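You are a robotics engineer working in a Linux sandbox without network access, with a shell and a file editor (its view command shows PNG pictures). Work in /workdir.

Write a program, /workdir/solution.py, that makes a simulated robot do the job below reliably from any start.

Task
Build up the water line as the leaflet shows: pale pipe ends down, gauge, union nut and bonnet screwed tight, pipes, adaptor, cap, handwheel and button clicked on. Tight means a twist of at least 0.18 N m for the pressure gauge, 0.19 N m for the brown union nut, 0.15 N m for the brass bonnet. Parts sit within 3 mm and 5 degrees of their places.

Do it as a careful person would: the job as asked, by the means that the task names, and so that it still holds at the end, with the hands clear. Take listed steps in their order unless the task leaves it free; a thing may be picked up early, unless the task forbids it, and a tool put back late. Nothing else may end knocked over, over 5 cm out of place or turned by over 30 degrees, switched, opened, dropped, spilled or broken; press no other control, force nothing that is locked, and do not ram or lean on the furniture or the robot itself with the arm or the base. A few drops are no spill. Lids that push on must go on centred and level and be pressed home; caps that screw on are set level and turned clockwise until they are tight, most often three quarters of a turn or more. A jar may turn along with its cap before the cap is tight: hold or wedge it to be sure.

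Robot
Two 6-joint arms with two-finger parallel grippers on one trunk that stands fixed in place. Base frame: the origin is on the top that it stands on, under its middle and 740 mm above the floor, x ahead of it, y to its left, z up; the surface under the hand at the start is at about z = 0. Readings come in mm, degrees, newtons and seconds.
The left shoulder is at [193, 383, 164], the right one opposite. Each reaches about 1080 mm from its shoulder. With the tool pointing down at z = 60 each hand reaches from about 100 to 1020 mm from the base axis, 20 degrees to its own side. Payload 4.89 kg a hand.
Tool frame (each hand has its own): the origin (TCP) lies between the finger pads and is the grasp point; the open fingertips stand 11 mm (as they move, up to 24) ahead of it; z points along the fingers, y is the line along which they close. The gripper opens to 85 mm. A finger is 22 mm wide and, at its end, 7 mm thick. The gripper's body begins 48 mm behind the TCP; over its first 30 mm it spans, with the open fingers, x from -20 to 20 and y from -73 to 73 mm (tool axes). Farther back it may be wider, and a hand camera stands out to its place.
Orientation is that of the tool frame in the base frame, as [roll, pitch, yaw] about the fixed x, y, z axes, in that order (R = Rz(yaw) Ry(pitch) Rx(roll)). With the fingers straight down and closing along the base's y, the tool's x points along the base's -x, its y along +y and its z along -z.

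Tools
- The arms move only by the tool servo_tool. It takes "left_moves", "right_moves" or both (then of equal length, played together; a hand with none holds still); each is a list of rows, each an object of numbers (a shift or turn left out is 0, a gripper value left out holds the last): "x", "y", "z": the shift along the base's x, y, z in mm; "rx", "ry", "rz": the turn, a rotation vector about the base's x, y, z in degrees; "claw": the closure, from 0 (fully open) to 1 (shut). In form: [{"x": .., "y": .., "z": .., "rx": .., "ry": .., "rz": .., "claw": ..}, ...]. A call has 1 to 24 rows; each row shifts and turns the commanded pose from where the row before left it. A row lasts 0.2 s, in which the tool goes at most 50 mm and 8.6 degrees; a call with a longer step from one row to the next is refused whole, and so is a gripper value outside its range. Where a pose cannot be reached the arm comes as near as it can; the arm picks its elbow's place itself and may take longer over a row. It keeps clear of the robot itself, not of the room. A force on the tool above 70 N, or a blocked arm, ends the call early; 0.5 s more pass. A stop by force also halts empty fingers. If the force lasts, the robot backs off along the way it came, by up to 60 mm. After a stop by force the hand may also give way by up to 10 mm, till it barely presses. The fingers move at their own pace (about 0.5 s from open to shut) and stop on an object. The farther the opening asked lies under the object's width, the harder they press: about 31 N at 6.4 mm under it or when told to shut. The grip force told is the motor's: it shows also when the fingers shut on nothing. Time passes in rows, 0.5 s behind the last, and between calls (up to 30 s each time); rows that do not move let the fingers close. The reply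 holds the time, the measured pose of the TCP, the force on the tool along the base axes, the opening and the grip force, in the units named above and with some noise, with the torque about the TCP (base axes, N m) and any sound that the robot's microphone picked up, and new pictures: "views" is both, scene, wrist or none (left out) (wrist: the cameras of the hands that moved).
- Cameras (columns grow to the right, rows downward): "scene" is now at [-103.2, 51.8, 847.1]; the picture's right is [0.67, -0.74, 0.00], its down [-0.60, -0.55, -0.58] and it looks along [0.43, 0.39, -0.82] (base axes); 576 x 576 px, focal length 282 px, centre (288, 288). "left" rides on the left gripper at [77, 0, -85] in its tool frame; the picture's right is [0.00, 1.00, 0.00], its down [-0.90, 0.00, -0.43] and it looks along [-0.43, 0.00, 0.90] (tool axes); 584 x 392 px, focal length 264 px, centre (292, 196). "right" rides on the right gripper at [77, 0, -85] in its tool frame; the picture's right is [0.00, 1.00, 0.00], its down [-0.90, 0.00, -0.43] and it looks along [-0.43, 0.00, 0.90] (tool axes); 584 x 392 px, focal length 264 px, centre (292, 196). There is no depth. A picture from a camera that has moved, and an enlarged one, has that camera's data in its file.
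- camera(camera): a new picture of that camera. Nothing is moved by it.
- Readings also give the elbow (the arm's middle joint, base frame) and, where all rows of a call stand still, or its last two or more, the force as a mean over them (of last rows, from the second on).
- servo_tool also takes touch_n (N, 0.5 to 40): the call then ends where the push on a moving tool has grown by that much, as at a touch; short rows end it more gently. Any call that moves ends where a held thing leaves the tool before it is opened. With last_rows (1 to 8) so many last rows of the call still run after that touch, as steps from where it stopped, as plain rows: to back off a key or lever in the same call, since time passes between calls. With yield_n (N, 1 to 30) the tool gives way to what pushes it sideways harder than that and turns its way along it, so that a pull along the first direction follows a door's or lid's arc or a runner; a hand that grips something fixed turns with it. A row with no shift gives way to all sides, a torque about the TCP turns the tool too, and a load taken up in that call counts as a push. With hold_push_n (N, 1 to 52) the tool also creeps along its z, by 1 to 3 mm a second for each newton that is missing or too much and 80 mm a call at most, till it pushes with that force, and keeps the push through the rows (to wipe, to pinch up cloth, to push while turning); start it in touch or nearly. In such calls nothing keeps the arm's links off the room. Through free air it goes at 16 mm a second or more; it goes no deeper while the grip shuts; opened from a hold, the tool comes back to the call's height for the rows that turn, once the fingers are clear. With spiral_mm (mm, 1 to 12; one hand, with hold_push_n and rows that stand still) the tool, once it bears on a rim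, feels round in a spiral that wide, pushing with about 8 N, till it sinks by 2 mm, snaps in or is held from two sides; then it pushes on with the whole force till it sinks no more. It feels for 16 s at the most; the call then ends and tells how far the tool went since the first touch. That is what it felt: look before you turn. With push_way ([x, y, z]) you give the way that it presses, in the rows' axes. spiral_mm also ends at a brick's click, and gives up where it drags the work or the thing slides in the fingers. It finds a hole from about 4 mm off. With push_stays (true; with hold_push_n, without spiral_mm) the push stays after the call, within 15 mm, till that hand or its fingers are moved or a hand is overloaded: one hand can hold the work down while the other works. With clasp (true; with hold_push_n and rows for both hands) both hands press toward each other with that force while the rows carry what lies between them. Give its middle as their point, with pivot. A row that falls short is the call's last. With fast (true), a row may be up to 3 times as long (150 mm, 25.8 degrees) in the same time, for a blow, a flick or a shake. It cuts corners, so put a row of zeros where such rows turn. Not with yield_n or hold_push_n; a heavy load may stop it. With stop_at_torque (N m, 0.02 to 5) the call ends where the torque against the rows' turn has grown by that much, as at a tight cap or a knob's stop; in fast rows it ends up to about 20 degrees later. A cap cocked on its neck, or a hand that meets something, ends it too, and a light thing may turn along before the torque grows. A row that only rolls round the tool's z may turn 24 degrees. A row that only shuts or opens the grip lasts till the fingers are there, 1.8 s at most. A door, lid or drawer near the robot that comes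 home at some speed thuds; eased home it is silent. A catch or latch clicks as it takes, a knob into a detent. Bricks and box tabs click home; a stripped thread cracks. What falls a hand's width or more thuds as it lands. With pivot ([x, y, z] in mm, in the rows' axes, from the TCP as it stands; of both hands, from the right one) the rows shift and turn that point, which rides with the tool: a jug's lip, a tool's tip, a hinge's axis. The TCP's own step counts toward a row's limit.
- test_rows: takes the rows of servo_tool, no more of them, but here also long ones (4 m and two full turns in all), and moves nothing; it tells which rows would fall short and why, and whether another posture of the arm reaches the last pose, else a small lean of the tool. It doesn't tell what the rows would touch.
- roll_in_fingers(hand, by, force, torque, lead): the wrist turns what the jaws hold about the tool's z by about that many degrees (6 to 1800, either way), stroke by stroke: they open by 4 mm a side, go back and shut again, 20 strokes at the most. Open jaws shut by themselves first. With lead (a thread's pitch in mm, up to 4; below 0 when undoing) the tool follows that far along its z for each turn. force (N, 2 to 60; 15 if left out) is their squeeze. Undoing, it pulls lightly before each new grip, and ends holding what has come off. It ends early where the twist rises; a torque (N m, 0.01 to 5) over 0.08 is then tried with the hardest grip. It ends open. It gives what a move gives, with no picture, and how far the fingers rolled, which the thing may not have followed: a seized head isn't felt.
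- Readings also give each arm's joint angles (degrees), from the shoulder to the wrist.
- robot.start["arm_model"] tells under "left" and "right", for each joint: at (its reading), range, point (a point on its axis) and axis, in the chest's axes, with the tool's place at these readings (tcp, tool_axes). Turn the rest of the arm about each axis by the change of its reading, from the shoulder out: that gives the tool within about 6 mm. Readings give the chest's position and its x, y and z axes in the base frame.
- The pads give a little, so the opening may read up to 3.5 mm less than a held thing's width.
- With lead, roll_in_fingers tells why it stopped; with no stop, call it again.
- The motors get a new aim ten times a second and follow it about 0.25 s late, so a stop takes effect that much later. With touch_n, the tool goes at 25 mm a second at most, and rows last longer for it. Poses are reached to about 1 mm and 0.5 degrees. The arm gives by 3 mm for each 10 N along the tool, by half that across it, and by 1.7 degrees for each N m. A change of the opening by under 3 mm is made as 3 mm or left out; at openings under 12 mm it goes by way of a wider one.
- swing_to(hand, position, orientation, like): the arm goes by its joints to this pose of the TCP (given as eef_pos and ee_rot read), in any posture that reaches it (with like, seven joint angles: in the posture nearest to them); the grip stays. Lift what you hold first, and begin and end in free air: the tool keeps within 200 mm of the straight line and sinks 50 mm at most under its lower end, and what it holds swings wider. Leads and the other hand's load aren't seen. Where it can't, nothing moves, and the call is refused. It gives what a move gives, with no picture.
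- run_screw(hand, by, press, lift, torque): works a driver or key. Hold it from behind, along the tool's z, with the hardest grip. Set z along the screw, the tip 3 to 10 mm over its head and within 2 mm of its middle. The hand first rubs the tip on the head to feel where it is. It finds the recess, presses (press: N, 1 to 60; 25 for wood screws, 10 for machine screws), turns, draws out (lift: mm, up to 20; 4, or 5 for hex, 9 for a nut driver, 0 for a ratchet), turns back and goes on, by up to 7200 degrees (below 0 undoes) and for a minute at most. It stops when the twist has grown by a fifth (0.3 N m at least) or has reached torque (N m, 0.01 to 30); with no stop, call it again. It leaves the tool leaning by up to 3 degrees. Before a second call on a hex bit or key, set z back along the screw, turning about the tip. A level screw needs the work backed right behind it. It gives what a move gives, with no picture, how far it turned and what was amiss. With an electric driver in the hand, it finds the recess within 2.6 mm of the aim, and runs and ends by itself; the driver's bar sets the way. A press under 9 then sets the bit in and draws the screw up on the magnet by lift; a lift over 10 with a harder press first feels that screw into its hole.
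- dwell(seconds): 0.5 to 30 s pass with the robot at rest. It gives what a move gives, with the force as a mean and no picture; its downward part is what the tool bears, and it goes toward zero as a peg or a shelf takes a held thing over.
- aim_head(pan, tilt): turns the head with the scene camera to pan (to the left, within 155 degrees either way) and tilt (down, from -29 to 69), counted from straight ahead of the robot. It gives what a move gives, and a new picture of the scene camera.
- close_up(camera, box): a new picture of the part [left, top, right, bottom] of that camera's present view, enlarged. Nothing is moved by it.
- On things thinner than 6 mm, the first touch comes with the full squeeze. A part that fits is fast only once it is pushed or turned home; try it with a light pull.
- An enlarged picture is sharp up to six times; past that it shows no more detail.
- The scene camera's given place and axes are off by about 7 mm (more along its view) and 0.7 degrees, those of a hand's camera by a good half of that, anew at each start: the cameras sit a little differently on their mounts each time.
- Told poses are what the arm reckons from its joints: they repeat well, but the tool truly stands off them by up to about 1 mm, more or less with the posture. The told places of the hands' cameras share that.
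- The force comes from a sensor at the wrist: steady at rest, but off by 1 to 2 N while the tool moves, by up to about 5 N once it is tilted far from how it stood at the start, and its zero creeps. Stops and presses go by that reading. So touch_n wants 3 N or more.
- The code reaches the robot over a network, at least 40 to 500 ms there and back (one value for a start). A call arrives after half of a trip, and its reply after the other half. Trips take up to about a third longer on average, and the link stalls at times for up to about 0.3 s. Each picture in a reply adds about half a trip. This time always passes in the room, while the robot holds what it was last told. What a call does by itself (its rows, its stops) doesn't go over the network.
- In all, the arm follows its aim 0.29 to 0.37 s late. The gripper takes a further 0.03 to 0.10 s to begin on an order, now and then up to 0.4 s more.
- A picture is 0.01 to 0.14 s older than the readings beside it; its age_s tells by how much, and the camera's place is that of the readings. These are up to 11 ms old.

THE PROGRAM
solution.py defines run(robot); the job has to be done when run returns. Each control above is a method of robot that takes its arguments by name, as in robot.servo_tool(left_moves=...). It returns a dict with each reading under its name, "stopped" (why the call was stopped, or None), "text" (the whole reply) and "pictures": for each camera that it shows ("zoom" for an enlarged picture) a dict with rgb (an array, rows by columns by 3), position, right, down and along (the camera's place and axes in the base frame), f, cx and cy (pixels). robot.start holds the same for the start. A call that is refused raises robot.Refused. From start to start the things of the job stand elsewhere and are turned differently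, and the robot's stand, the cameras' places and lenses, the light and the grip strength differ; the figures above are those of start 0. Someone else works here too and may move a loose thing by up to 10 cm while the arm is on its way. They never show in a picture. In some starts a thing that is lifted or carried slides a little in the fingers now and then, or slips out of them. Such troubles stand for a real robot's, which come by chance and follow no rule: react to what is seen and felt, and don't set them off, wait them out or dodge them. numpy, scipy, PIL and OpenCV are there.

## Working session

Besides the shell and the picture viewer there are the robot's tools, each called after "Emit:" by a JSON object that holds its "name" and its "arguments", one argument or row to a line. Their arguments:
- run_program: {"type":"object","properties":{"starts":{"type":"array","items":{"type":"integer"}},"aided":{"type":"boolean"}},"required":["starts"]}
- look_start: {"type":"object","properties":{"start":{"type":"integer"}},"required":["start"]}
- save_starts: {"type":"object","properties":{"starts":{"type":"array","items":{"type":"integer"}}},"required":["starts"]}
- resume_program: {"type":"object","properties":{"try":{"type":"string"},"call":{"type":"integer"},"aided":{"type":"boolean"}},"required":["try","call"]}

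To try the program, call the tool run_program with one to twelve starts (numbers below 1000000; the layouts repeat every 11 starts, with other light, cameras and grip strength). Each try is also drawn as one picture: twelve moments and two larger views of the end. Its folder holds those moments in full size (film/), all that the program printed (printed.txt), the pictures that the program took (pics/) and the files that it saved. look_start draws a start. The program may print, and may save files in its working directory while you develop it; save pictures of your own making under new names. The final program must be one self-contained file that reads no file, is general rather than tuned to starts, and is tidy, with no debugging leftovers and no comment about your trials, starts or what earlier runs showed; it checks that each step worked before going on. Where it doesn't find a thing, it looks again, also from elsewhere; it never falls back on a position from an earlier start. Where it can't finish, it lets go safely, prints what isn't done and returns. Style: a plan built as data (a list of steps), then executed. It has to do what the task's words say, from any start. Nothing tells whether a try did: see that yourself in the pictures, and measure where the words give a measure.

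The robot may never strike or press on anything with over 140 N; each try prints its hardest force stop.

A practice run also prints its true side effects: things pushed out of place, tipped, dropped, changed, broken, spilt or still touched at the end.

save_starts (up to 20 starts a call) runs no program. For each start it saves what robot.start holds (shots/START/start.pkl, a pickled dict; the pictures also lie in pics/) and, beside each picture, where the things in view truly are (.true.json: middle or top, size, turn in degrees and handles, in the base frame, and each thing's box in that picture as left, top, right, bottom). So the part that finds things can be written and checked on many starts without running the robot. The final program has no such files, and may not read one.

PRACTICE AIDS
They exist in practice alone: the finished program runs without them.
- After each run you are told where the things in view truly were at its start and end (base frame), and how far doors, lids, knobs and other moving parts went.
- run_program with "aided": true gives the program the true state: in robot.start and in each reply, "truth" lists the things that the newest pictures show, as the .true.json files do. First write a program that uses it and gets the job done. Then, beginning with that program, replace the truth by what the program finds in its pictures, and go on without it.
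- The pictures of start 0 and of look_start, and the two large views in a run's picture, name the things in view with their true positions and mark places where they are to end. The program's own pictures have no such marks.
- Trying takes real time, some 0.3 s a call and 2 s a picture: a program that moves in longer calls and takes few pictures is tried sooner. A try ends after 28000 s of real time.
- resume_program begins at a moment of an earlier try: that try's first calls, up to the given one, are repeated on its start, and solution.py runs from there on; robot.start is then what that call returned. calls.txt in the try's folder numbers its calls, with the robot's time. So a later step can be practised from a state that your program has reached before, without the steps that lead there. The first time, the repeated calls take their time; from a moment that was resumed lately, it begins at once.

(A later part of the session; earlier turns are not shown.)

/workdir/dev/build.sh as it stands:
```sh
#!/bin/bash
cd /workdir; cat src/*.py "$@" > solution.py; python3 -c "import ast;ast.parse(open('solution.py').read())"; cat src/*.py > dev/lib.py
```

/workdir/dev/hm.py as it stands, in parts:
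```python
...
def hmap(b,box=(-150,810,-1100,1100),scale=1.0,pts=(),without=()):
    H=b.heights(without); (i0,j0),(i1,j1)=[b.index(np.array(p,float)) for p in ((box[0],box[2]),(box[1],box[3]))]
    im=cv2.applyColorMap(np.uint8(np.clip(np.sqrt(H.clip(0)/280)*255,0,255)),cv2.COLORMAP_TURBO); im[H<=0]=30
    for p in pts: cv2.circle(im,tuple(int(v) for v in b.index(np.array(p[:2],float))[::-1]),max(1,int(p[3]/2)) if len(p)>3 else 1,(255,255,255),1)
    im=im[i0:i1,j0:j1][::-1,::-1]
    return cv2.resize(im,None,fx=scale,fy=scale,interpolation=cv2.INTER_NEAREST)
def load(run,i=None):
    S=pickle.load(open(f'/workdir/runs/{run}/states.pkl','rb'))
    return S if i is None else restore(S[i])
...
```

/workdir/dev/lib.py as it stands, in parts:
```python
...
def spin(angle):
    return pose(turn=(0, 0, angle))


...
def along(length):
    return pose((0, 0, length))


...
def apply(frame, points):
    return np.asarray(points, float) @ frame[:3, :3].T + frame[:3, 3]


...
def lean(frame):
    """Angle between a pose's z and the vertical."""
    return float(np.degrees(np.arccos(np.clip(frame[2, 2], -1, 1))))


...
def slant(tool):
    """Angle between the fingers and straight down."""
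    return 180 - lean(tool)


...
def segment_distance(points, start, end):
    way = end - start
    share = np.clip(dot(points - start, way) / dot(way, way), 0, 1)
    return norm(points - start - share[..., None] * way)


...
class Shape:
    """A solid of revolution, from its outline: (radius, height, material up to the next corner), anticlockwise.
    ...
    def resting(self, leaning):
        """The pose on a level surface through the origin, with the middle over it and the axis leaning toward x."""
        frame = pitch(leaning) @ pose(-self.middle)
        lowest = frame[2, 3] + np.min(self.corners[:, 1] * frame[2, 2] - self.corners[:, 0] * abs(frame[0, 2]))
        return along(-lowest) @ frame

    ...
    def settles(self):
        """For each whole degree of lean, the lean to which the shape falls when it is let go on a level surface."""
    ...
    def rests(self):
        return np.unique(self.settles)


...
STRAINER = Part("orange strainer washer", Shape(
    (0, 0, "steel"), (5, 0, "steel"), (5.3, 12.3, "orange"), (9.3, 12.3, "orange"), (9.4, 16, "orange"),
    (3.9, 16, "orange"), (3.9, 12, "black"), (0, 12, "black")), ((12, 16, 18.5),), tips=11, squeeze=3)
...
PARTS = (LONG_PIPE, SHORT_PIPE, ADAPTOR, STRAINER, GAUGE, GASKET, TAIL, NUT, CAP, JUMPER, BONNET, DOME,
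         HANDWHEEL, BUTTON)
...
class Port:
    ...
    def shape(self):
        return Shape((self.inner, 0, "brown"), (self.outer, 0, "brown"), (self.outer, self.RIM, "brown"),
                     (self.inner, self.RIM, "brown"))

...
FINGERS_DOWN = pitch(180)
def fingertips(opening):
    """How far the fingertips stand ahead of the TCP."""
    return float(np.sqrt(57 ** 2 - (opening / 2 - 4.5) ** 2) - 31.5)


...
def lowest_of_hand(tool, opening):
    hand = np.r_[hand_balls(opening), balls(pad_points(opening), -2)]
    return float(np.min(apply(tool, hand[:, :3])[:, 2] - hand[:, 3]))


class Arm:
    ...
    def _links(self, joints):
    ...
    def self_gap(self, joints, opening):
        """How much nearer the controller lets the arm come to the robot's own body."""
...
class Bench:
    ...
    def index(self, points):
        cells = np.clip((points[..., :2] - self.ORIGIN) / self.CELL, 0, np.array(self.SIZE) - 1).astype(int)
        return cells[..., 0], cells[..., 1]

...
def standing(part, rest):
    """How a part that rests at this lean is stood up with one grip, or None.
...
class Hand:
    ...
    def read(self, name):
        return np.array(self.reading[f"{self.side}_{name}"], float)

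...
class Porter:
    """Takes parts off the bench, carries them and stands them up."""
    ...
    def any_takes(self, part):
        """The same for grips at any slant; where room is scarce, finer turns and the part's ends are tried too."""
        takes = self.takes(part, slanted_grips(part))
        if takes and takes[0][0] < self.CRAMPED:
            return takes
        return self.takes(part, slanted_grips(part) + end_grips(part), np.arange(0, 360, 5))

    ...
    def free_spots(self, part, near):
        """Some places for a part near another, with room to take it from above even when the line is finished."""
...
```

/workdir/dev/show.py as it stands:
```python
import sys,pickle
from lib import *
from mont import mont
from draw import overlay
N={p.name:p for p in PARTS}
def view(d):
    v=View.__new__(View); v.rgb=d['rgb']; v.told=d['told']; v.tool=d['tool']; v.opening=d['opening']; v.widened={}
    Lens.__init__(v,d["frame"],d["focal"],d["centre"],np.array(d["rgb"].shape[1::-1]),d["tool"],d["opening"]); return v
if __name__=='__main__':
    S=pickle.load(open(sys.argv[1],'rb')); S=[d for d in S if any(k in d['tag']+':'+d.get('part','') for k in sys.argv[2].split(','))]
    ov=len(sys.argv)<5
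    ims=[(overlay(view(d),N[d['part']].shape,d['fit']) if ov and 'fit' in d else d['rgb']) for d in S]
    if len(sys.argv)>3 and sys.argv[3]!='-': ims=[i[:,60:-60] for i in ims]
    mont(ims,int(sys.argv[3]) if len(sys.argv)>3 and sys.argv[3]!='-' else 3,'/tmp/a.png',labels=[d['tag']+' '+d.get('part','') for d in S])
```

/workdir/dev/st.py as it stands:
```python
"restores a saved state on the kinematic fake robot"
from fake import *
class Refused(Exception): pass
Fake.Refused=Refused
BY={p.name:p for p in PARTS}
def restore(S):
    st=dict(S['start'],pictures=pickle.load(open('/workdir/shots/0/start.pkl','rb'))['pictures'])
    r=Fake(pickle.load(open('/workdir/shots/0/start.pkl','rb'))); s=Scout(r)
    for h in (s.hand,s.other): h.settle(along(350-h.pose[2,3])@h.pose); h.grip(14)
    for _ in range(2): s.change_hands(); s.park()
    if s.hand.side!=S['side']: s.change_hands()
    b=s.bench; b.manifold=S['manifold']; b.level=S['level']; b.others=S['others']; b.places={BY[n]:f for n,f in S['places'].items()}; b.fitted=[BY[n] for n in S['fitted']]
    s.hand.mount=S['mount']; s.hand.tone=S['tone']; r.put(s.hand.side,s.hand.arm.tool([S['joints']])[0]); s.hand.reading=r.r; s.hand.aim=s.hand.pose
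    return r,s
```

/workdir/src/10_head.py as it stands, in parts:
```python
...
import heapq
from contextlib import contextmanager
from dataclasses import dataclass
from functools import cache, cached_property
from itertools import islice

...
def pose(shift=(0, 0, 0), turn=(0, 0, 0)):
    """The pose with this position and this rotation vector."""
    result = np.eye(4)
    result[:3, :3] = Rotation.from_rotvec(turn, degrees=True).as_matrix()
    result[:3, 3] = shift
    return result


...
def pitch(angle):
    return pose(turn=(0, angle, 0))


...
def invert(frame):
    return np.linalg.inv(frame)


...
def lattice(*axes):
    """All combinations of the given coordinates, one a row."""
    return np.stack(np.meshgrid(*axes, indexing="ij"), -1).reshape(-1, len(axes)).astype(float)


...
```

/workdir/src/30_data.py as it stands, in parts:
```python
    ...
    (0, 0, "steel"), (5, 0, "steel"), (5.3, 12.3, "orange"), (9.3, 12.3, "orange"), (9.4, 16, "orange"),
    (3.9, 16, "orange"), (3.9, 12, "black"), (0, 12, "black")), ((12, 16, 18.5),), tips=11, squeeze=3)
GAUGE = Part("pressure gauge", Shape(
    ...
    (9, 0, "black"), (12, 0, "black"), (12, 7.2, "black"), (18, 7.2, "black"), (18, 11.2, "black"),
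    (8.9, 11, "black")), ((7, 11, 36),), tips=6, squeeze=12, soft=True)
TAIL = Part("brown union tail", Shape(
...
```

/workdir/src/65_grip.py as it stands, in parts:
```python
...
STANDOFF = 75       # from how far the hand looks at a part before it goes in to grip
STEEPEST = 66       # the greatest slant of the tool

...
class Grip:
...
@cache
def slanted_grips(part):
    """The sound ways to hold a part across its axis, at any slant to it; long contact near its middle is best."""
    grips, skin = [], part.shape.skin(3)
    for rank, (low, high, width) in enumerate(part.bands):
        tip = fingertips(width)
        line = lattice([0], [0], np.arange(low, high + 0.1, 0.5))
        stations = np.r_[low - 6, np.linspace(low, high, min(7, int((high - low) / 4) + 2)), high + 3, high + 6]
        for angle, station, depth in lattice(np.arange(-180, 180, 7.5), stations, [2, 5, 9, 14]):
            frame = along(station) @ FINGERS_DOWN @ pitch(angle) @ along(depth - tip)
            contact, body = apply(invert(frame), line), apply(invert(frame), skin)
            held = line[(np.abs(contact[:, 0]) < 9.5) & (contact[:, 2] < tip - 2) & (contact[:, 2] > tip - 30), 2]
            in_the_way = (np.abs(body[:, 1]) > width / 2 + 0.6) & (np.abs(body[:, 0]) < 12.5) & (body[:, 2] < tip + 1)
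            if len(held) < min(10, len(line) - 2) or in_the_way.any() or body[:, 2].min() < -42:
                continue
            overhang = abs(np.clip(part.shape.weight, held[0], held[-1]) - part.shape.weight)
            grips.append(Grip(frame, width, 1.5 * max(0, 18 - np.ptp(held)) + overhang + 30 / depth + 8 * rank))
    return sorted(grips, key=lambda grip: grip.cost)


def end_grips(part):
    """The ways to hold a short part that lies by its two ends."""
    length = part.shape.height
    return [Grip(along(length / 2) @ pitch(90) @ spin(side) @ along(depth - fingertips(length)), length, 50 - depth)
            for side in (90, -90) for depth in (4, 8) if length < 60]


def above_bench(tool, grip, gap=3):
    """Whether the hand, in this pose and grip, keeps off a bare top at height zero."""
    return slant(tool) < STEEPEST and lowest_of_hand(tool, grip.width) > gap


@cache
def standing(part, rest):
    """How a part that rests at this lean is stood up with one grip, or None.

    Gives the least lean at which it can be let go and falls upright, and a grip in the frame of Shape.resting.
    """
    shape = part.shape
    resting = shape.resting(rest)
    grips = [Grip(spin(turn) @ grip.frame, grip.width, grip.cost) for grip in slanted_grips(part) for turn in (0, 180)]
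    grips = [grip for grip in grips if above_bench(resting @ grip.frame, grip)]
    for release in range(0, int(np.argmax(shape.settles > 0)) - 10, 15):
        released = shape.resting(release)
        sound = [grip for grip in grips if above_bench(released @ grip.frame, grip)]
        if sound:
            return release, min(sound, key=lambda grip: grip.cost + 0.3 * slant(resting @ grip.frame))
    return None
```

```bash
cd /workdir/dev; cat hm.py lay.py dry.py fake.py; ls; grep -n "^67[5-8] " ../runs/034_start17/calls.txt | cut -c1-400
```

```text
from st import *
def hmap(b,box=(-150,810,-1100,1100),scale=1.0,pts=(),without=()):
    H=b.heights(without); (i0,j0),(i1,j1)=[b.index(np.array(p,float)) for p in ((box[0],box[2]),(box[1],box[3]))]
    im=cv2.applyColorMap(np.uint8(np.clip(np.sqrt(H.clip(0)/280)*255,0,255)),cv2.COLORMAP_TURBO); im[H<=0]=30
    for p in pts: cv2.circle(im,tuple(int(v) for v in b.index(np.array(p[:2],float))[::-1]),max(1,int(p[3]/2)) if len(p)>3 else 1,(255,255,255),1)
    im=im[i0:i1,j0:j1][::-1,::-1]
    return cv2.resize(im,None,fx=scale,fy=scale,interpolation=cv2.INTER_NEAREST)
def load(run,i=None):
    S=pickle.load(open(f'/workdir/runs/{run}/states.pkl','rb'))
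    return S if i is None else restore(S[i])
if __name__=='__main__':
    ims=[hmap(load(r,-1)[1].bench) for r in ('032_start8','032_start0')]
    cv2.imwrite('/tmp/a.png',np.vstack(ims))
from hm import *
LAY=pickle.load(open('/workdir/dev/lay.pkl','rb')); S0=load('032_start5')[0]
def layout(n):
    g=LAY[n]; S=dict(S0,side=g['side'],manifold=g['manifold'],level=g['manifold'][2,3],others=g['others'].copy(),places=g['places'],fitted=[],mount=g['mount'])
    S['joints']=np.array([0,-8,86,78,90,0.]); return restore(S)
"whole job on the kinematic fake with perfect perception; dry.py first last (numbers >= 11: random layouts)"
from lay import *
import time,traceback
from scipy.spatial import cKDTree
def randomise(s,seed):
    b=s.bench; rng=np.random.default_rng(seed); side=np.sign(b.manifold[1,3])
    E=np.array([apply(f,BY[k].shape.middle)[:2]-[0,g['manifold'][1,3]] for g in LAY.values() for k,f in g['places'].items()])
    old=b.places; b.places={}
    for p in sorted(PARTS,key=lambda p:-p.shape.reach):
        rest=p.shape.settles[round(lean(old[p]))]; H=cv2.dilate(b.heights(),disc_kernel(6))
        while True:
            c=E[rng.integers(len(E))]*[1,rng.choice([-1,1])]+rng.normal(0,25,2)+[0,b.manifold[1,3]]
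            f=sites([[*c,b.level,rng.uniform(0,360)]])[0]@p.shape.resting(rest); sk=apply(f,p.skin[::7])
            if 60<c[0]<580 and norm(c-s.hand.arm.shoulder[:2])>116 and norm(sk[:,:2]-s.hand.arm.shoulder[:2]).min()>95 and H[b.index(sk)].max()<8 and all(norm(c-apply(q,k.shape.middle)[:2])>p.shape.radius+k.shape.radius+14 for k,q in b.places.items()): break
        b.places[p]=f
OUT=[]
Hand.look=lambda *a:None; Hand.holds=lambda *a:True; Scout.measure=lambda *a:None; Scout.in_hand=lambda s,p,h:h
Scout.receiver=lambda s,g,h:(s.bench.port(g) if g in PORTS else s.bench.places[g])[:2,3]
def on_line(s,part,guess,doubt,headings=(90, -90, 120, -120, 60, -60, 0, 30, -30, 150, -150)):
    m=apply(guess,part.shape.middle); v=[s.visit(m,sl,190,h) for sl,h in ((30,(0,30,-30,60,-60,150,-150)),(60,headings))]
    if not all(v): OUT.append(f'view{v}:{part.name}')
    return guess,1.0
Scout.on_line=on_line
def approach(s):
    b=s.bench; m=(b.cells[...,0]<500); b.others=np.where(m,np.minimum(b.others,80),b.others)
Scout.chart_approach=approach
_take=Porter.take
def take(s,part,grip,turn):
    s.hand.robot.least=grip.width; r=_take(s,part,grip,turn); OUT.append('.'); return r
Porter.take=take
_grip=Hand.grip
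Hand.grip=lambda s,o:_grip(s,max(o,getattr(s.robot,'least',0)) if o!=14 else o)
def wind(s,step,limit,twist=None):
    room=next((t for t in s.stretches(step,along(-max(0,s.height-step.seat))@s.hand.pose) if 0 in t),[0]); span=min(120,room[-1]-room[0])
    if span<120: OUT.append(f'span{span}:{step.part.name}')
    s.porter.let_go(); s.bench.places[step.part]=s.seat(step)
    if span<30: raise Trouble('no room to turn')
Fitter.wind=wind
Fitter.click=lambda s,step:s.porter.let_go()
def recover(s,step,trouble): raise RuntimeError(f'{step.part.name} at {apply(s.bench.places[step.part],step.part.shape.middle)[:2].round() if step.part in s.bench.places else None}: {trouble} {[f.name for f in traceback.extract_tb(sys.exc_info()[2])]}')
Fitter.recover=recover
def job(n):
    r,s=layout(n%11); OUT.clear(); t=time.time()
    if n>=11: randomise(s,n)
    f=Fitter(s)
    try: f.make_room(PLAN)
    except RuntimeError as e: OUT.append(f'\n   FAIL early {e}\n')
    OUT.append('|')
    for step in PLAN:
        try: f.do(step)
        except (RuntimeError,Trouble) as e:
            OUT.append(f'\n   FAIL {e}\n'); f.porter.part=None; s.bench.places[step.part]=f.seat(step); s.bench.fitted.append(step.part)
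            r.put(s.hand.side,s.hand.arm.tool([[0,-8,86,78,90,0.]])[0]); s.hand.reading=r.r; s.hand.aim=s.hand.pose
    print(n,'%.0fs'%(time.time()-t),r.rows,''.join(o if len(o)==1 else f' {o} ' for o in OUT),flush=True)
if __name__=='__main__':
    for n in (range(int(sys.argv[1]),int(sys.argv[2])+1) if len(sys.argv)>2 else map(int,sys.argv[1].split(','))): job(n)
"kinematic stand-in for the robot: no physics, no pictures"
from show import *
np.set_printoptions(suppress=True,precision=2,linewidth=160)
class Fake:
    def __init__(s,start=None):
        s.start=start or pickle.load(open('/workdir/shots/0/start.pkl','rb')); s.r={k:v for k,v in s.start.items()}; s.arms={d:Arm(d,s.start) for d in('left','right')}; s.rows=0
        s.r['stopped']=None; s.r['text']=''
    def put(s,d,T):
        q=s.arms[d].joints([T])[0]
        s.r=dict(s.r); s.r[d+'_eef_pos']=T[:3,3]; s.r[d+'_ee_rot']=Rotation.from_matrix(T[:3,:3]).as_euler('xyz',degrees=True); s.r[d+'_joint angles']=np.insert(q,2,0)
        assert np.isfinite(q[0]),'unreachable'
    def servo_tool(s,**k):
        d='left' if 'left_moves' in k else 'right'
        T=pose(s.r[d+'_eef_pos'],Rotation.from_euler('xyz',s.r[d+'_ee_rot'],degrees=True).as_rotvec(degrees=True)); w=s.r[d+'_width']
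        for r in k[d+'_moves']:
            v=np.array([r.get(a,0) for a in('x','y','z','rx','ry','rz')]); T=pose(T[:3,3]+v[:3],v[3:])@pose(-T[:3,3])@T; s.rows+=1
            if 'claw' in r: w=85*(1-r['claw'])
        s.put(d,T); s.r[d+'_width']=w
        return s.r
build.sh
cal0.py
col.npy
d0.py
draw.py
dry.py
e1.py
e2.py
e3.py
e4.py
f1.py
f2.py
f3.py
f4.py
f5.py
fake.py
fitself.py
fitself2.py
g1.py
g10.py
g2.py
g3.py
g4.py
g5.py
g6.py
g7.py
g8.py
g9.py
grid.py
gt.pkl
hm.py
kin0.py
lay.pkl
lay.py
lib.py
mont.py
mount5.npy
refine.py
s1.py
s2.py
s3.py
sh.py
shapes.py
show.py
st.py
t1.py
t2.py
t3.py
t4.py
t5.py
v0.py
v1.py
v10.py
v11.py
v2.py
v3.py
v4.py
v5.py
v6.py
v7.py
v8.py
v9.py
x0.py
x1.py
675:675 1590.5 s servo_tool
676:676 1592.0 s servo_tool
677:677 1593.6 s servo_tool
678:678 1594.8 s servo_tool
```

```bash
cd /workdir/dev; cat st.py; cat fitself2.py | head -60; cat > /tmp/q.py <<'E'
from hm import *
S=load('034_start17'); r,s=restore(S[-1]); a=s.hand.arm; q=s.hand.joints; print(q, s.hand.pose)
import inspect
T=s.hand.pose
for dz in (-8,0,10,20,30,60):
    qq=a.joints([along(dz)@T]); print(dz,qq,a.self_gap(qq,24.8),a.self_gap(qq,37))
joints=q[None]; opening=24.8; self=a
aside, upper, fore, link, x, z = (vector[:, None] for vector in self._links(joints))
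wrist = self.shoulder + upper + fore + self.OFFSET * aside
hand = np.array([[0, opening / 2 + 2, 2, 25], [0, -opening / 2 - 2, 2, 25], [84, 0, -102, 23],
                         [0, opening / 5 + 33, -53, 37], [0, -opening / 5 - 33, -53, 37], [0, 0, -150, 47],
                         [0, 0, -215, 47], [0, 0, -280, 47], [-43, 0, -110, 21]])
centres = wrist + self.WRIST * link + hand[:, :1] * x + hand[:, 1:2] * np.cross(z, x) + (self.TOOL + hand[:, 2:3]) * z
centres = np.concatenate([centres, wrist + np.array([[13], [94]]) * link], 1)
radii = np.r_[hand[:, 3], 75, 75]
root = self.shoulder + 136 * aside
print(centres[0].round(), root, self.shoulder)
print('upper',segment_distance(centres, root, root + upper) - 78.5-radii)
print('base',segment_distance(centres, self.shoulder * [1, 1, 0], self.shoulder) - 89-radii)
print('sh',segment_distance(centres, self.shoulder , root) -radii)
E
python3 /tmp/q.py 2>&1 || (cp /tmp/q.py q.py; python3 q.py)
```

```text
"restores a saved state on the kinematic fake robot"
from fake import *
class Refused(Exception): pass
Fake.Refused=Refused
BY={p.name:p for p in PARTS}
def restore(S):
    st=dict(S['start'],pictures=pickle.load(open('/workdir/shots/0/start.pkl','rb'))['pictures'])
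    r=Fake(pickle.load(open('/workdir/shots/0/start.pkl','rb'))); s=Scout(r)
    for h in (s.hand,s.other): h.settle(along(350-h.pose[2,3])@h.pose); h.grip(14)
    for _ in range(2): s.change_hands(); s.park()
    if s.hand.side!=S['side']: s.change_hands()
    b=s.bench; b.manifold=S['manifold']; b.level=S['level']; b.others=S['others']; b.places={BY[n]:f for n,f in S['places'].items()}; b.fitted=[BY[n] for n in S['fitted']]
    s.hand.mount=S['mount']; s.hand.tone=S['tone']; r.put(s.hand.side,s.hand.arm.tool([S['joints']])[0]); s.hand.reading=r.r; s.hand.aim=s.hand.pose
    return r,s
exec(open('dev/fitself.py').read().split('def table')[0])
P0=dict(ga=-120,gb=-20,gr=45,wa=-290,wb=-150,wr=45,cx=80,cy=0,cz=-95,cr=30,ky=35,kw=.4,kz=-50,kr=20,fy=5,fz=5,fr=12,bx=-45,bz=-125,br=20,w2a=-20,w2b=100,w2r=55,base=90,bh=164,shn=146,shr=85,upn=138,upr=85,upa=0,fr_=60,fn=7,fend=0,tx=-30,ty=0,tr=100,th=450,er=60,ea=-20,tx2=-30,ty2=0,tz0=0)
K=list(P0)
def table(Q,x):
    p=dict(zip(K,x)); f=frames(Q); T=lambda pts:np.stack([f['P']+a*f['tx']+b*f['ty']+c*f['tz'] for a,b,c in pts],1); w=Q[:,6:7]/2
    mov={'wrist':(T([(0,0,z) for z in np.linspace(p['wa'],p['wb'],6)]),p['wr']),'body':(T([(0,0,z) for z in np.linspace(p['ga'],p['gb'],6)]),p['gr']),'cam':(T([(p['cx'],y,p['cz']) for y in(-p['cy'],p['cy'])]),p['cr']),'box':(T([(p['bx'],0,p['bz'])]),p['br']),
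      'fing':(np.stack([f['P']+s*(w+p['fy'])*f['ty']+z*f['tz'] for s in(-1,1) for z in(p['fz'],)],1),p['fr']),
      'knuck':(np.stack([f['P']+s*(w*p['kw']+p['ky'])*f['ty']+p['kz']*f['tz'] for s in(-1,1)],1),p['kr']),
      'w2':(np.stack([f['W']+134*f['n']+k*f['e'] for k in np.linspace(p['w2a'],p['w2b'],4)],1),p['w2r'])}
    u=(f['E']-f['S'])/425; v=(f['W']-f['E'])/392
    st={'base':(f['S']*0,f['S']*p['bh']/164,p['base']),'sh':(f['S'],f['S']+p['shn']*f['n'],p['shr']),'up':(f['S']+p['upn']*f['n']+p['upa']*u,f['E']+p['upn']*f['n'],p['upr']),'fore':(f['E']+7*f['n'],f['W']+7*f['n'],p['fr_'])}
    names=[];o=[]
    st['trunk']=(f['S']*0+[p['tx']-60,420+p['ty'],p['tz0']],f['S']*0+[p['tx2']-60,420+p['ty2'],p['th']],p['tr']); mov['elbow']=(np.stack([f['E']+k*f['n'] for k in (p['ea'],60,138)],1),p['er'])
    for a,(X,r1) in mov.items():
        for b,(A,Bb,r2) in st.items():
            if a=='box' or a=='elbow' and b!='trunk' or b=='fore' and a in('w2','wrist','body'): continue
            names.append(a+'-'+b); o.append(seg(X,A,Bb)-r1-r2)
    return names,np.array(o).T
x0=np.array(list(P0.values()),float); sc=np.array([.02 if k=='kw' else 6 if k in('th','tx2','ty2','tz0') else 3 if k in('tx','tr') else 1 for k in K])
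def res(x): return np.r_[table(B,x)[1].min(1),np.minimum(0,table(F,x)[1].min(1)),(x-x0)/sc*.05]
rng=np.random.default_rng(0); best=None
for i in range(24):
    r=least_squares(res,np.clip((x0 if best is None or i%2 else best.x)+rng.normal(size=len(K))*sc*(10 if i else 0),x0-39*sc,x0+39*sc),bounds=(x0-40*sc,x0+40*sc),loss='soft_l1',f_scale=2,x_scale=sc,max_nfev=60)
    if best is None or r.cost<best.cost: best=r
    print(round(r.cost),end=' ')
x=best.x; print({k:round(float(v),1) for k,v in zip(K,x)})
n,t=table(B,x); 
for k in np.unique(t.argmin(1)):
    v=t.min(1)[t.argmin(1)==k]; print(n[k],len(v),np.round(np.percentile(v,[0,10,50,90,100]),1))
print(np.round(np.percentile(table(F,x)[1].min(1),[0,1,5,50]),1))
i=np.argsort(-t.min(1))[:12]; print(np.c_[B[i],t.min(1)[i]].round(0))
Traceback (most recent call last):
  File "/tmp/q.py", line 1, in <module>
    from hm import *
ModuleNotFoundError: No module named 'hm'
[-76.1 -31.5 157.  107.  100.5  80.5] [[  0.89  -0.38  -0.25 175.33]
 [ -0.44  -0.86  -0.26 511.5 ]
 [ -0.12   0.34  -0.93  41.15]
 [  0.     0.     0.     1.  ]]
-8 [[-76.1  -29.81 157.94 109.63 100.5   80.5 ]] [2.39] [2.39]
0 [[-76.1 -31.5 157.  107.  100.5  80.5]] [7.02] [4.95]
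10 [[-76.1  -33.38 155.8  103.92 100.5   80.5 ]] [2.42] [0.34]
20 [[-76.1  -35.03 154.57 101.04 100.5   80.5 ]] [-1.48] [-3.56]
30 [[-76.1  -36.48 153.32  98.34 100.5   80.5 ]] [-4.62] [-6.68]
60 [[-76.1  -39.82 149.45  91.13 100.5   80.5 ]] [-8.83] [-10.73]
[[169. 499.  44.]
 [180. 523.  34.]
 [276. 501. 126.]
 [174. 493. 104.]
 [203. 558.  78.]
 [213. 550. 181.]
 [229. 567. 242.]
 [246. 584. 302.]
 [165. 559. 149.]
 [216. 494. 294.]
 [235. 569. 269.]] [[[192.12 387.43 163.8 ]]] [ 60.1 420.1 163.8]
upper [[ 61.36  84.56  44.4    7.02  75.8   39.68  73.92 120.62  74.81   8.04  60.24]]
base [[ 20.53  44.46 118.34   9.23  72.56  65.68 101.45 147.8   63.86  52.76  88.27]]
sh [[132.47 157.81 122.9   77.87 151.89 117.11 152.3  199.39 139.61  95.38 138.73]]
```

```bash
cd /workdir/dev; cat > q.py <<'E'
from hm import *
for p in PARTS:
    print(p.name, [(int(r), None if standing(p,r) is None else (standing(p,r)[0], round(slant(p.shape.resting(r)@standing(p,r)[1].frame)))) for r in p.shape.rests], 'basin', {int(r):int((p.shape.settles==r).sum()) for r in p.shape.rests})
S=load('034_start13'); r,s=restore(S[-1]); P=Porter(s)
t=P.any_takes(STRAINER); print(len(t),[(round(c),round(slant(s.bench.places[STRAINER]@spin(u)@g.frame)),u) for c,g,u in t[:10]])
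print(sorted({round(slant(s.bench.places[STRAINER]@spin(u)@g.frame)) for c,g,u in t}))
print(P.free_spots(STRAINER,s.bench.places[STRAINER][:2,3]))
cv2.imwrite('/tmp/a.png',hmap(s.bench,(60,720,0,700),2))
E
python3 q.py
```

```text
long brown pipe [(0, (0, 0)), (90, (0, 30)), (180, None)] basin {0: 15, 90: 149, 180: 17}
short brown pipe [(0, (0, 0)), (90, (0, 30)), (180, None)] basin {0: 27, 90: 128, 180: 26}
blue adaptor [(0, (0, 0)), (90, (0, 30)), (180, None)] basin {0: 41, 90: 116, 180: 24}
orange strainer washer [(0, (0, 0)), (71, (0, 11)), (180, None)] basin {0: 27, 71: 97, 180: 57}
pressure gauge [(0, (0, 0)), (68, (0, 8)), (88, (0, 28)), (180, None)] basin {0: 27, 68: 52, 88: 41, 180: 61}
black union gasket [(0, (0, 0)), (180, None)] basin {0: 103, 180: 78}
brown union tail [(0, (0, 0)), (95, (0, 35)), (180, None)] basin {0: 61, 95: 80, 180: 40}
brown union nut [(0, (0, 0)), (90, (0, 30)), (180, None)] basin {0: 66, 90: 42, 180: 73}
white test cap [(0, (0, 0)), (90, (0, 30)), (121, (15, 46)), (180, None)] basin {0: 50, 90: 62, 121: 14, 180: 55}
brass jumper [(0, (0, 0)), (104, None), (176, None)] basin {0: 48, 104: 124, 176: 9}
brass bonnet [(0, (0, 0)), (90, (0, 30)), (180, None)] basin {0: 30, 90: 144, 180: 7}
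chrome cover dome [(0, (0, 0)), (180, None)] basin {0: 63, 180: 118}
red handwheel [(0, (0, 0)), (34, (0, 3)), (89, (0, 29)), (180, None)] basin {0: 30, 34: 48, 89: 24, 180: 79}
blue index button [(0, (0, 0)), (52, (0, 0)), (89, (15, 14)), (180, None)] basin {0: 31, 52: 39, 89: 45, 180: 66}
0 []
[]
[array([451., 161.]), array([441.,  81.]), array([391.,  31.]), array([471.,  11.]), array([321.,  31.]), array([461., 561.])]
```

View /tmp/a.png

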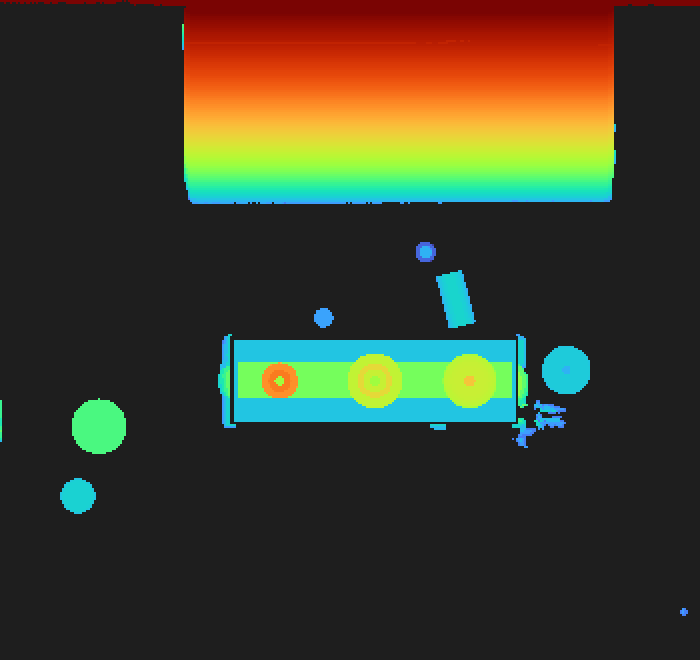

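```bash
cd /workdir; cp -r src /tmp/src_034; python3 - <<'E'
import re
def sub(f,a,b,n=1):
    s=open(f).read(); assert s.count(a)>=1,(f,a); open(f,'w').write(s.replace(a,b) if n==0 else s.replace(a,b,n))
sub('src/30_data.py','((12, 16, 18.5),), tips=11','((12, 16, 18.5), (0, 12, 10.3)), tips=11')
sub('src/30_data.py','((7, 11, 36),), tips=6','((7, 11, 36), (0, 7, 24)), tips=6')
s=open('src/65_grip.py').read()
i=s.index('def above_bench')
s=s[:i]+'''def above_bench(tool, grip, gap=3):
    """Whether the hand, in this pose and grip, keeps off a bare top at height zero."""
    return slant(tool) < STEEPEST and lowest_of_hand(tool, grip.width) > gap


@dataclass(frozen=True, eq=False)
class Righting:
    """A way to bring a part nearer to standing upright with one grip."""
    effort: float          # of this and of all that has to follow
    release: np.ndarray    # the pose over a bare top in which the part is let go
    rest: int              # the lean to which it then falls
    grip: Grip = None      # one that will do, in the frame of Shape.resting


@cache
def rightings(part, rest):
    """The rightings for a part that rests at this lean, best first. It is let go aloft only where it has to be."""
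    shape, resting, found = part.shape, part.shape.resting(rest), []
    grips = [Grip(spin(turn) @ grip.frame, grip.width, grip.cost) for grip in slanted_grips(part) for turn in (0, 180)]
    grips = [grip for grip in grips if above_bench(resting @ grip.frame, grip)]
    grips.sort(key=lambda grip: grip.cost + 0.3 * slant(resting @ grip.frame))
    for leaning in {*range(0, rest, 10), *shape.rests}:
        falls = shape.settles[max(0, leaning - 10):leaning + 11]
        if np.ptp(falls) or falls[0] >= rest or (falls[0] and not rightings(part, falls[0])):
            continue
        onward = rightings(part, falls[0])[0].effort if falls[0] else 0
        for drop in (0, 6, 14, 24):
            release = along(drop) @ shape.resting(leaning)
            grip = next((grip for grip in grips if above_bench(release @ grip.frame, grip)), None)
            if grip:
                found.append(Righting(onward + 1 + abs(leaning - falls[0]) / 50 + drop / 8, release, falls[0], grip))
                break
    return sorted(found, key=lambda righting: righting.effort)


'''
s=s.replace('STEEPEST = 66','STEEPEST = 80').replace('[2, 5, 9, 14]','[2, 3.5, 5, 9, 14]')
open('src/65_grip.py','w').write(s)
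E
dev/build.sh dev/d0.py; cd dev; cat > q.py <<'E'
from hm import *
import time
for p in PARTS:
    t=time.time(); slanted_grips(p); t1=time.time()
    for r in p.shape.rests[1:]:
        R=rightings(p,r)
        print(p.name[-14:], r, ' | '.join('e%.1f lean %.0f drop %.0f ->%d sl %.0f/%.0f w%.0f c%.0f'%(x.effort,lean(x.release),apply(x.release,p.skin)[:,2].min(),x.rest,slant(p.shape.resting(r)@x.grip.frame)*np.sign((p.shape.resting(r)@x.grip.frame)[2,0]),slant(x.release@x.grip.frame),x.grip.width,x.grip.cost) for x in R[:2]))
    print('     ',len(slanted_grips(p)),'%.1f %.1f'%(t1-t,time.time()-t1))
E
python3 q.py
```

```text
ong brown pipe 90 e1.0 lean 0 drop 0 ->0 sl -15/75 w25 c6
ong brown pipe 180 e2.0 lean 90 drop 0 ->90 sl -30/60 w25 c9 | e2.2 lean 80 drop -0 ->90 sl -38/62 w25 c2
      1457 0.1 0.5
ort brown pipe 90 e1.0 lean 0 drop 0 ->0 sl -15/75 w25 c6 | e1.2 lean 10 drop 0 ->0 sl -8/72 w25 c3
ort brown pipe 180 e2.0 lean 90 drop 0 ->90 sl -30/60 w25 c9 | e2.2 lean 80 drop 0 ->90 sl -38/62 w25 c3
      1916 0.1 0.7
blue adaptor 90 e1.0 lean 0 drop 0 ->0 sl -22/67 w34 c3 | e1.2 lean 10 drop -0 ->0 sl -15/65 w34 c3
blue adaptor 180 e2.0 lean 90 drop 0 ->90 sl -30/60 w34 c3 | e2.2 lean 80 drop 0 ->90 sl -38/62 w34 c2
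      1943 0.1 0.7
trainer washer 71 e1.0 lean 0 drop 0 ->0 sl -4/67 w18 c26 | e1.2 lean 10 drop 0 ->0 sl -4/57 w18 c26
trainer washer 180 e2.8 lean 110 drop 0 ->71 sl -8/62 w10 c36 | e3.1 lean 90 drop 6 ->71 sl -30/60 w10 c42
      1149 0.1 0.4
pressure gauge 68 e1.0 lean 0 drop 0 ->0 sl -1/67 w52 c2 | e1.2 lean 10 drop 0 ->0 sl -1/57 w52 c2
pressure gauge 88 e1.0 lean 0 drop 0 ->0 sl -13/75 w52 c4 | e1.2 lean 10 drop 0 ->0 sl -5/72 w52 c2
pressure gauge 180 e2.0 lean 68 drop 0 ->68 sl -45/67 w52 c10 | e2.0 lean 90 drop 0 ->88 sl -22/68 w52 c9
      1875 0.1 0.9
k union gasket 180 
      1092 0.1 0.2
own union tail 95 e1.0 lean 0 drop 0 ->0 sl -28/67 w32 c4 | e1.2 lean 10 drop 0 ->0 sl -20/65 w32 c6
own union tail 180 e2.0 lean 95 drop 0 ->95 sl -22/62 w37 c35 | e2.1 lean 90 drop 0 ->95 sl -30/60 w37 c35
      1668 0.2 0.7
rown union nut 90 e1.0 lean 0 drop 0 ->0 sl -30/60 w53 c9 | e1.2 lean 10 drop 0 ->0 sl -15/65 w53 c4
rown union nut 180 e2.0 lean 90 drop 0 ->90 sl -22/68 w53 c5 | e2.2 lean 80 drop 0 ->90 sl -38/62 w53 c2
      1896 0.1 0.7
white test cap 90 e1.0 lean 0 drop 0 ->0 sl -30/60 w32 c9 | e1.2 lean 10 drop 0 ->0 sl -15/65 w32 c5
white test cap 121 e1.2 lean 10 drop 0 ->0 sl -46/65 w32 c5 | e1.4 lean 20 drop -0 ->0 sl -38/62 w32 c3
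white test cap 180 e2.0 lean 90 drop 0 ->90 sl -30/60 w32 c8 | e2.2 lean 80 drop 0 ->90 sl -38/62 w32 c6
      1897 0.1 1.0
brass jumper 104 e1.6 lean 30 drop 0 ->0 sl -6/68 w6 c33 | e2.1 lean 20 drop 6 ->0 sl -22/62 w18 c39
brass jumper 176 e2.6 lean 104 drop 0 ->104 sl 56/16 w18 c36 | e2.7 lean 100 drop 0 ->104 sl 56/20 w18 c36
      1617 0.2 0.8
brass bonnet 90 e1.0 lean 0 drop 0 ->0 sl -22/67 w31 c15 | e1.2 lean 10 drop 0 ->0 sl -15/65 w31 c9
brass bonnet 180 e2.0 lean 90 drop 0 ->90 sl -30/60 w31 c12 | e2.2 lean 80 drop 0 ->90 sl -38/62 w31 c9
      2284 0.2 0.9
ome cover dome 180 e5.0 lean 50 drop 24 ->0 sl -52/77 w52 c35
      1181 0.1 0.3
red handwheel 34 e1.0 lean 0 drop 0 ->0 sl 3/37 w46 c13 | e1.2 lean 10 drop -0 ->0 sl 3/27 w46 c13
red handwheel 89 e1.0 lean 0 drop 0 ->0 sl -22/67 w46 c15 | e1.2 lean 10 drop -0 ->0 sl -14/65 w46 c13
red handwheel 180 e2.0 lean 89 drop 0 ->89 sl -22/68 w46 c28 | e2.0 lean 90 drop 0 ->89 sl -22/68 w46 c19
      1181 0.1 0.6
e index button 52 e1.0 lean 0 drop 0 ->0 sl 0/52 w17 c23 | e1.2 lean 10 drop 0 ->0 sl 0/42 w17 c20
e index button 89 e1.2 lean 10 drop 0 ->0 sl -14/65 w17 c23 | e1.4 lean 20 drop 0 ->0 sl -6/62 w17 c23
e index button 180 
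      943 0.1 0.4
```

```bash
cd /workdir; python3 - <<'E'
s=open('src/65_grip.py').read()
i=s.index('@cache\ndef slanted_grips'); j=s.index('def end_grips')
s=s[:i]+'''@cache
def slanted_grips(part):
    """The sound ways to hold a part across its axis, at any slant to it; long contact near its middle is best."""
    grips, skin = [], part.shape.skin(3)
    spots = ((0, 2), (0, 5), (0, 9), (0, 14), (-7, 3.5), (7, 3.5))      # on the pad: aside, and back from its tip
    for rank, (low, high, width) in enumerate(part.bands):
        tip = fingertips(width)
        line = lattice([0], [0], np.arange(low, high + 0.1, 0.5))
        stations = np.r_[low - 6, np.linspace(low, high, min(7, int((high - low) / 3) + 2)), high + 3, high + 6]
        for angle, station, (aside, depth) in product(np.arange(-180, 180, 7.5), stations, spots):
            frame = along(station) @ FINGERS_DOWN @ pitch(angle) @ pose((aside, 0, depth - tip))
            contact, body = apply(invert(frame), line), apply(invert(frame), skin)
            held = line[(np.abs(contact[:, 0]) < 9.5) & (contact[:, 2] < tip - 2) & (contact[:, 2] > tip - 30), 2]
            in_the_way = (np.abs(body[:, 1]) > width / 2 + 0.6) & (np.abs(body[:, 0]) < 12.5) & (body[:, 2] < tip + 1)
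            if len(held) < 5 or in_the_way.any() or body[:, 2].min() < -42:
                continue
            overhang = abs(np.clip(part.shape.weight, held[0], held[-1]) - part.shape.weight)
            scant = 1.5 * max(0, 18 - np.ptp(held)) + 8 * max(0, min(5, high - low) - np.ptp(held))
            grips.append(Grip(frame, width, scant + overhang + 30 / depth + abs(aside) + 8 * rank))
    return sorted(grips, key=lambda grip: grip.cost)


'''+s[j:]
s=s.replace('STEEPEST = 80','STEEPEST = 66').replace('''def above_bench(tool, grip, gap=3):
    """Whether the hand, in this pose and grip, keeps off a bare top at height zero."""
    return slant(tool) < STEEPEST and''','''def above_bench(tool, grip, gap=3, aloft=0):
    """Whether the hand, in this pose and grip, keeps off a bare top at height zero; aloft it may slant more."""
    return slant(tool) < STEEPEST + 0.6 * aloft and''').replace('above_bench(release @ grip.frame, grip)','above_bench(release @ grip.frame, grip, aloft=drop)')
s=s.replace('''    rest: int              # the lean to which it then falls
''','''    drop: float            # how far over the top that is
    rest: int              # the lean to which it then falls
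''').replace('''                found.append(Righting(onward + 1 + abs(leaning - falls[0]) / 50 + drop / 8, release, falls[0], grip))
''','''                effort = onward + 1 + abs(leaning - falls[0]) / 50 + drop / 8 + grip.cost / 100
                found.append(Righting(effort, release, drop, falls[0], grip))
''')
open('src/65_grip.py','w').write(s)
s=open('src/10_head.py').read(); open('src/10_head.py','w').write(s.replace('import islice','import islice, product').replace('import contextmanager','import contextmanager, suppress'))
E
dev/build.sh dev/d0.py; cd dev; python3 q.py
```

```text
ong brown pipe 90 e1.1 lean 0 drop 0 ->0 sl 30/60 w25 c9
ong brown pipe 180 e2.2 lean 90 drop 0 ->90 sl 45/45 w25 c8 | e2.3 lean 80 drop -0 ->90 sl -38/62 w25 c2
      1904 0.2 0.6
ort brown pipe 90 e1.1 lean 0 drop 0 ->0 sl -30/60 w25 c8 | e1.3 lean 10 drop 0 ->0 sl -15/65 w25 c6
ort brown pipe 180 e2.2 lean 90 drop 0 ->90 sl 45/45 w25 c8 | e2.3 lean 100 drop 0 ->90 sl -15/65 w25 c2
      2423 0.2 0.8
blue adaptor 90 e1.0 lean 0 drop 0 ->0 sl -30/60 w34 c3 | e1.2 lean 10 drop -0 ->0 sl -15/65 w34 c3
blue adaptor 180 e2.1 lean 90 drop 0 ->90 sl -30/60 w34 c3 | e2.3 lean 80 drop 0 ->90 sl -38/62 w34 c2
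      2454 0.2 0.8
trainer washer 71 e1.3 lean 0 drop 0 ->0 sl -11/60 w18 c26 | e1.5 lean 10 drop 0 ->0 sl -4/57 w18 c26
trainer washer 180 e3.2 lean 90 drop 0 ->71 sl -30/60 w10 c58 | e3.3 lean 100 drop 0 ->71 sl -15/65 w10 c45
      1502 0.2 0.5
pressure gauge 68 e1.0 lean 0 drop 0 ->0 sl -8/60 w52 c2 | e1.2 lean 10 drop 0 ->0 sl -1/57 w52 c2
pressure gauge 88 e1.0 lean 0 drop 0 ->0 sl -28/60 w52 c2 | e1.2 lean 10 drop 0 ->0 sl -13/65 w52 c2
pressure gauge 180 e2.1 lean 68 drop 0 ->68 sl 60/52 w52 c9 | e2.1 lean 90 drop 0 ->88 sl -38/52 w52 c7
      2431 0.2 1.1
k union gasket 180 e3.3 lean 80 drop 0 ->0 sl 60/40 w24 c72 | e3.5 lean 90 drop 0 ->0 sl 60/30 w24 c72
      1296 0.2 0.2
own union tail 95 e1.0 lean 0 drop 0 ->0 sl -35/60 w32 c4 | e1.3 lean 10 drop 0 ->0 sl -20/65 w32 c6
own union tail 180 e2.4 lean 95 drop 0 ->95 sl -22/62 w37 c35 | e2.5 lean 90 drop 0 ->95 sl -30/60 w37 c35
      2236 0.2 0.7
rown union nut 90 e1.1 lean 0 drop 0 ->0 sl -30/60 w53 c9 | e1.2 lean 10 drop 0 ->0 sl -15/65 w53 c4
rown union nut 180 e2.1 lean 90 drop 0 ->90 sl -30/60 w53 c4 | e2.3 lean 80 drop 0 ->90 sl -38/62 w53 c2
      2455 0.2 0.8
white test cap 90 e1.1 lean 0 drop 0 ->0 sl -30/60 w32 c9 | e1.2 lean 10 drop 0 ->0 sl -15/65 w32 c5
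white test cap 121 e1.2 lean 10 drop 0 ->0 sl -46/65 w32 c5 | e1.4 lean 20 drop -0 ->0 sl -38/62 w32 c3
white test cap 180 e2.2 lean 90 drop 0 ->90 sl -30/60 w32 c8 | e2.3 lean 100 drop 0 ->90 sl -15/65 w32 c3
      2453 0.2 1.2
brass jumper 104 e2.1 lean 30 drop 0 ->0 sl -14/60 w18 c51 | e2.6 lean 20 drop 6 ->0 sl -22/62 w18 c46
brass jumper 176 e3.6 lean 104 drop 0 ->104 sl -11/61 w18 c46 | e3.6 lean 110 drop -0 ->104 sl 34/33 w18 c36
      2190 0.2 0.9
brass bonnet 90 e1.1 lean 0 drop 0 ->0 sl -30/60 w31 c12 | e1.3 lean 10 drop 0 ->0 sl -15/65 w31 c9
brass bonnet 180 e2.2 lean 90 drop 0 ->90 sl -30/60 w31 c12 | e2.4 lean 80 drop 0 ->90 sl -38/62 w31 c9
      3278 0.3 1.0
ome cover dome 180 e5.4 lean 50 drop 24 ->0 sl -52/77 w52 c37
      1877 0.1 0.4
red handwheel 34 e1.1 lean 0 drop 0 ->0 sl 3/37 w46 c13 | e1.3 lean 10 drop -0 ->0 sl 3/27 w46 c13
red handwheel 89 e1.1 lean 0 drop 0 ->0 sl -29/60 w46 c13 | e1.3 lean 10 drop -0 ->0 sl -14/65 w46 c13
red handwheel 180 e2.4 lean 89 drop 0 ->89 sl 52/38 w46 c23 | e2.4 lean 90 drop 0 ->89 sl 52/38 w46 c23
      1881 0.1 0.8
e index button 52 e1.2 lean 0 drop 0 ->0 sl 0/52 w17 c23 | e1.4 lean 10 drop 0 ->0 sl 0/42 w17 c20
e index button 89 e1.4 lean 10 drop 0 ->0 sl -14/65 w17 c23 | e1.6 lean 20 drop 0 ->0 sl -6/62 w17 c23
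e index button 180 e3.8 lean 89 drop 6 ->89 sl 60/31 w17 c59 | e3.8 lean 90 drop 6 ->89 sl 60/30 w17 c59
      1591 0.1 0.7
```

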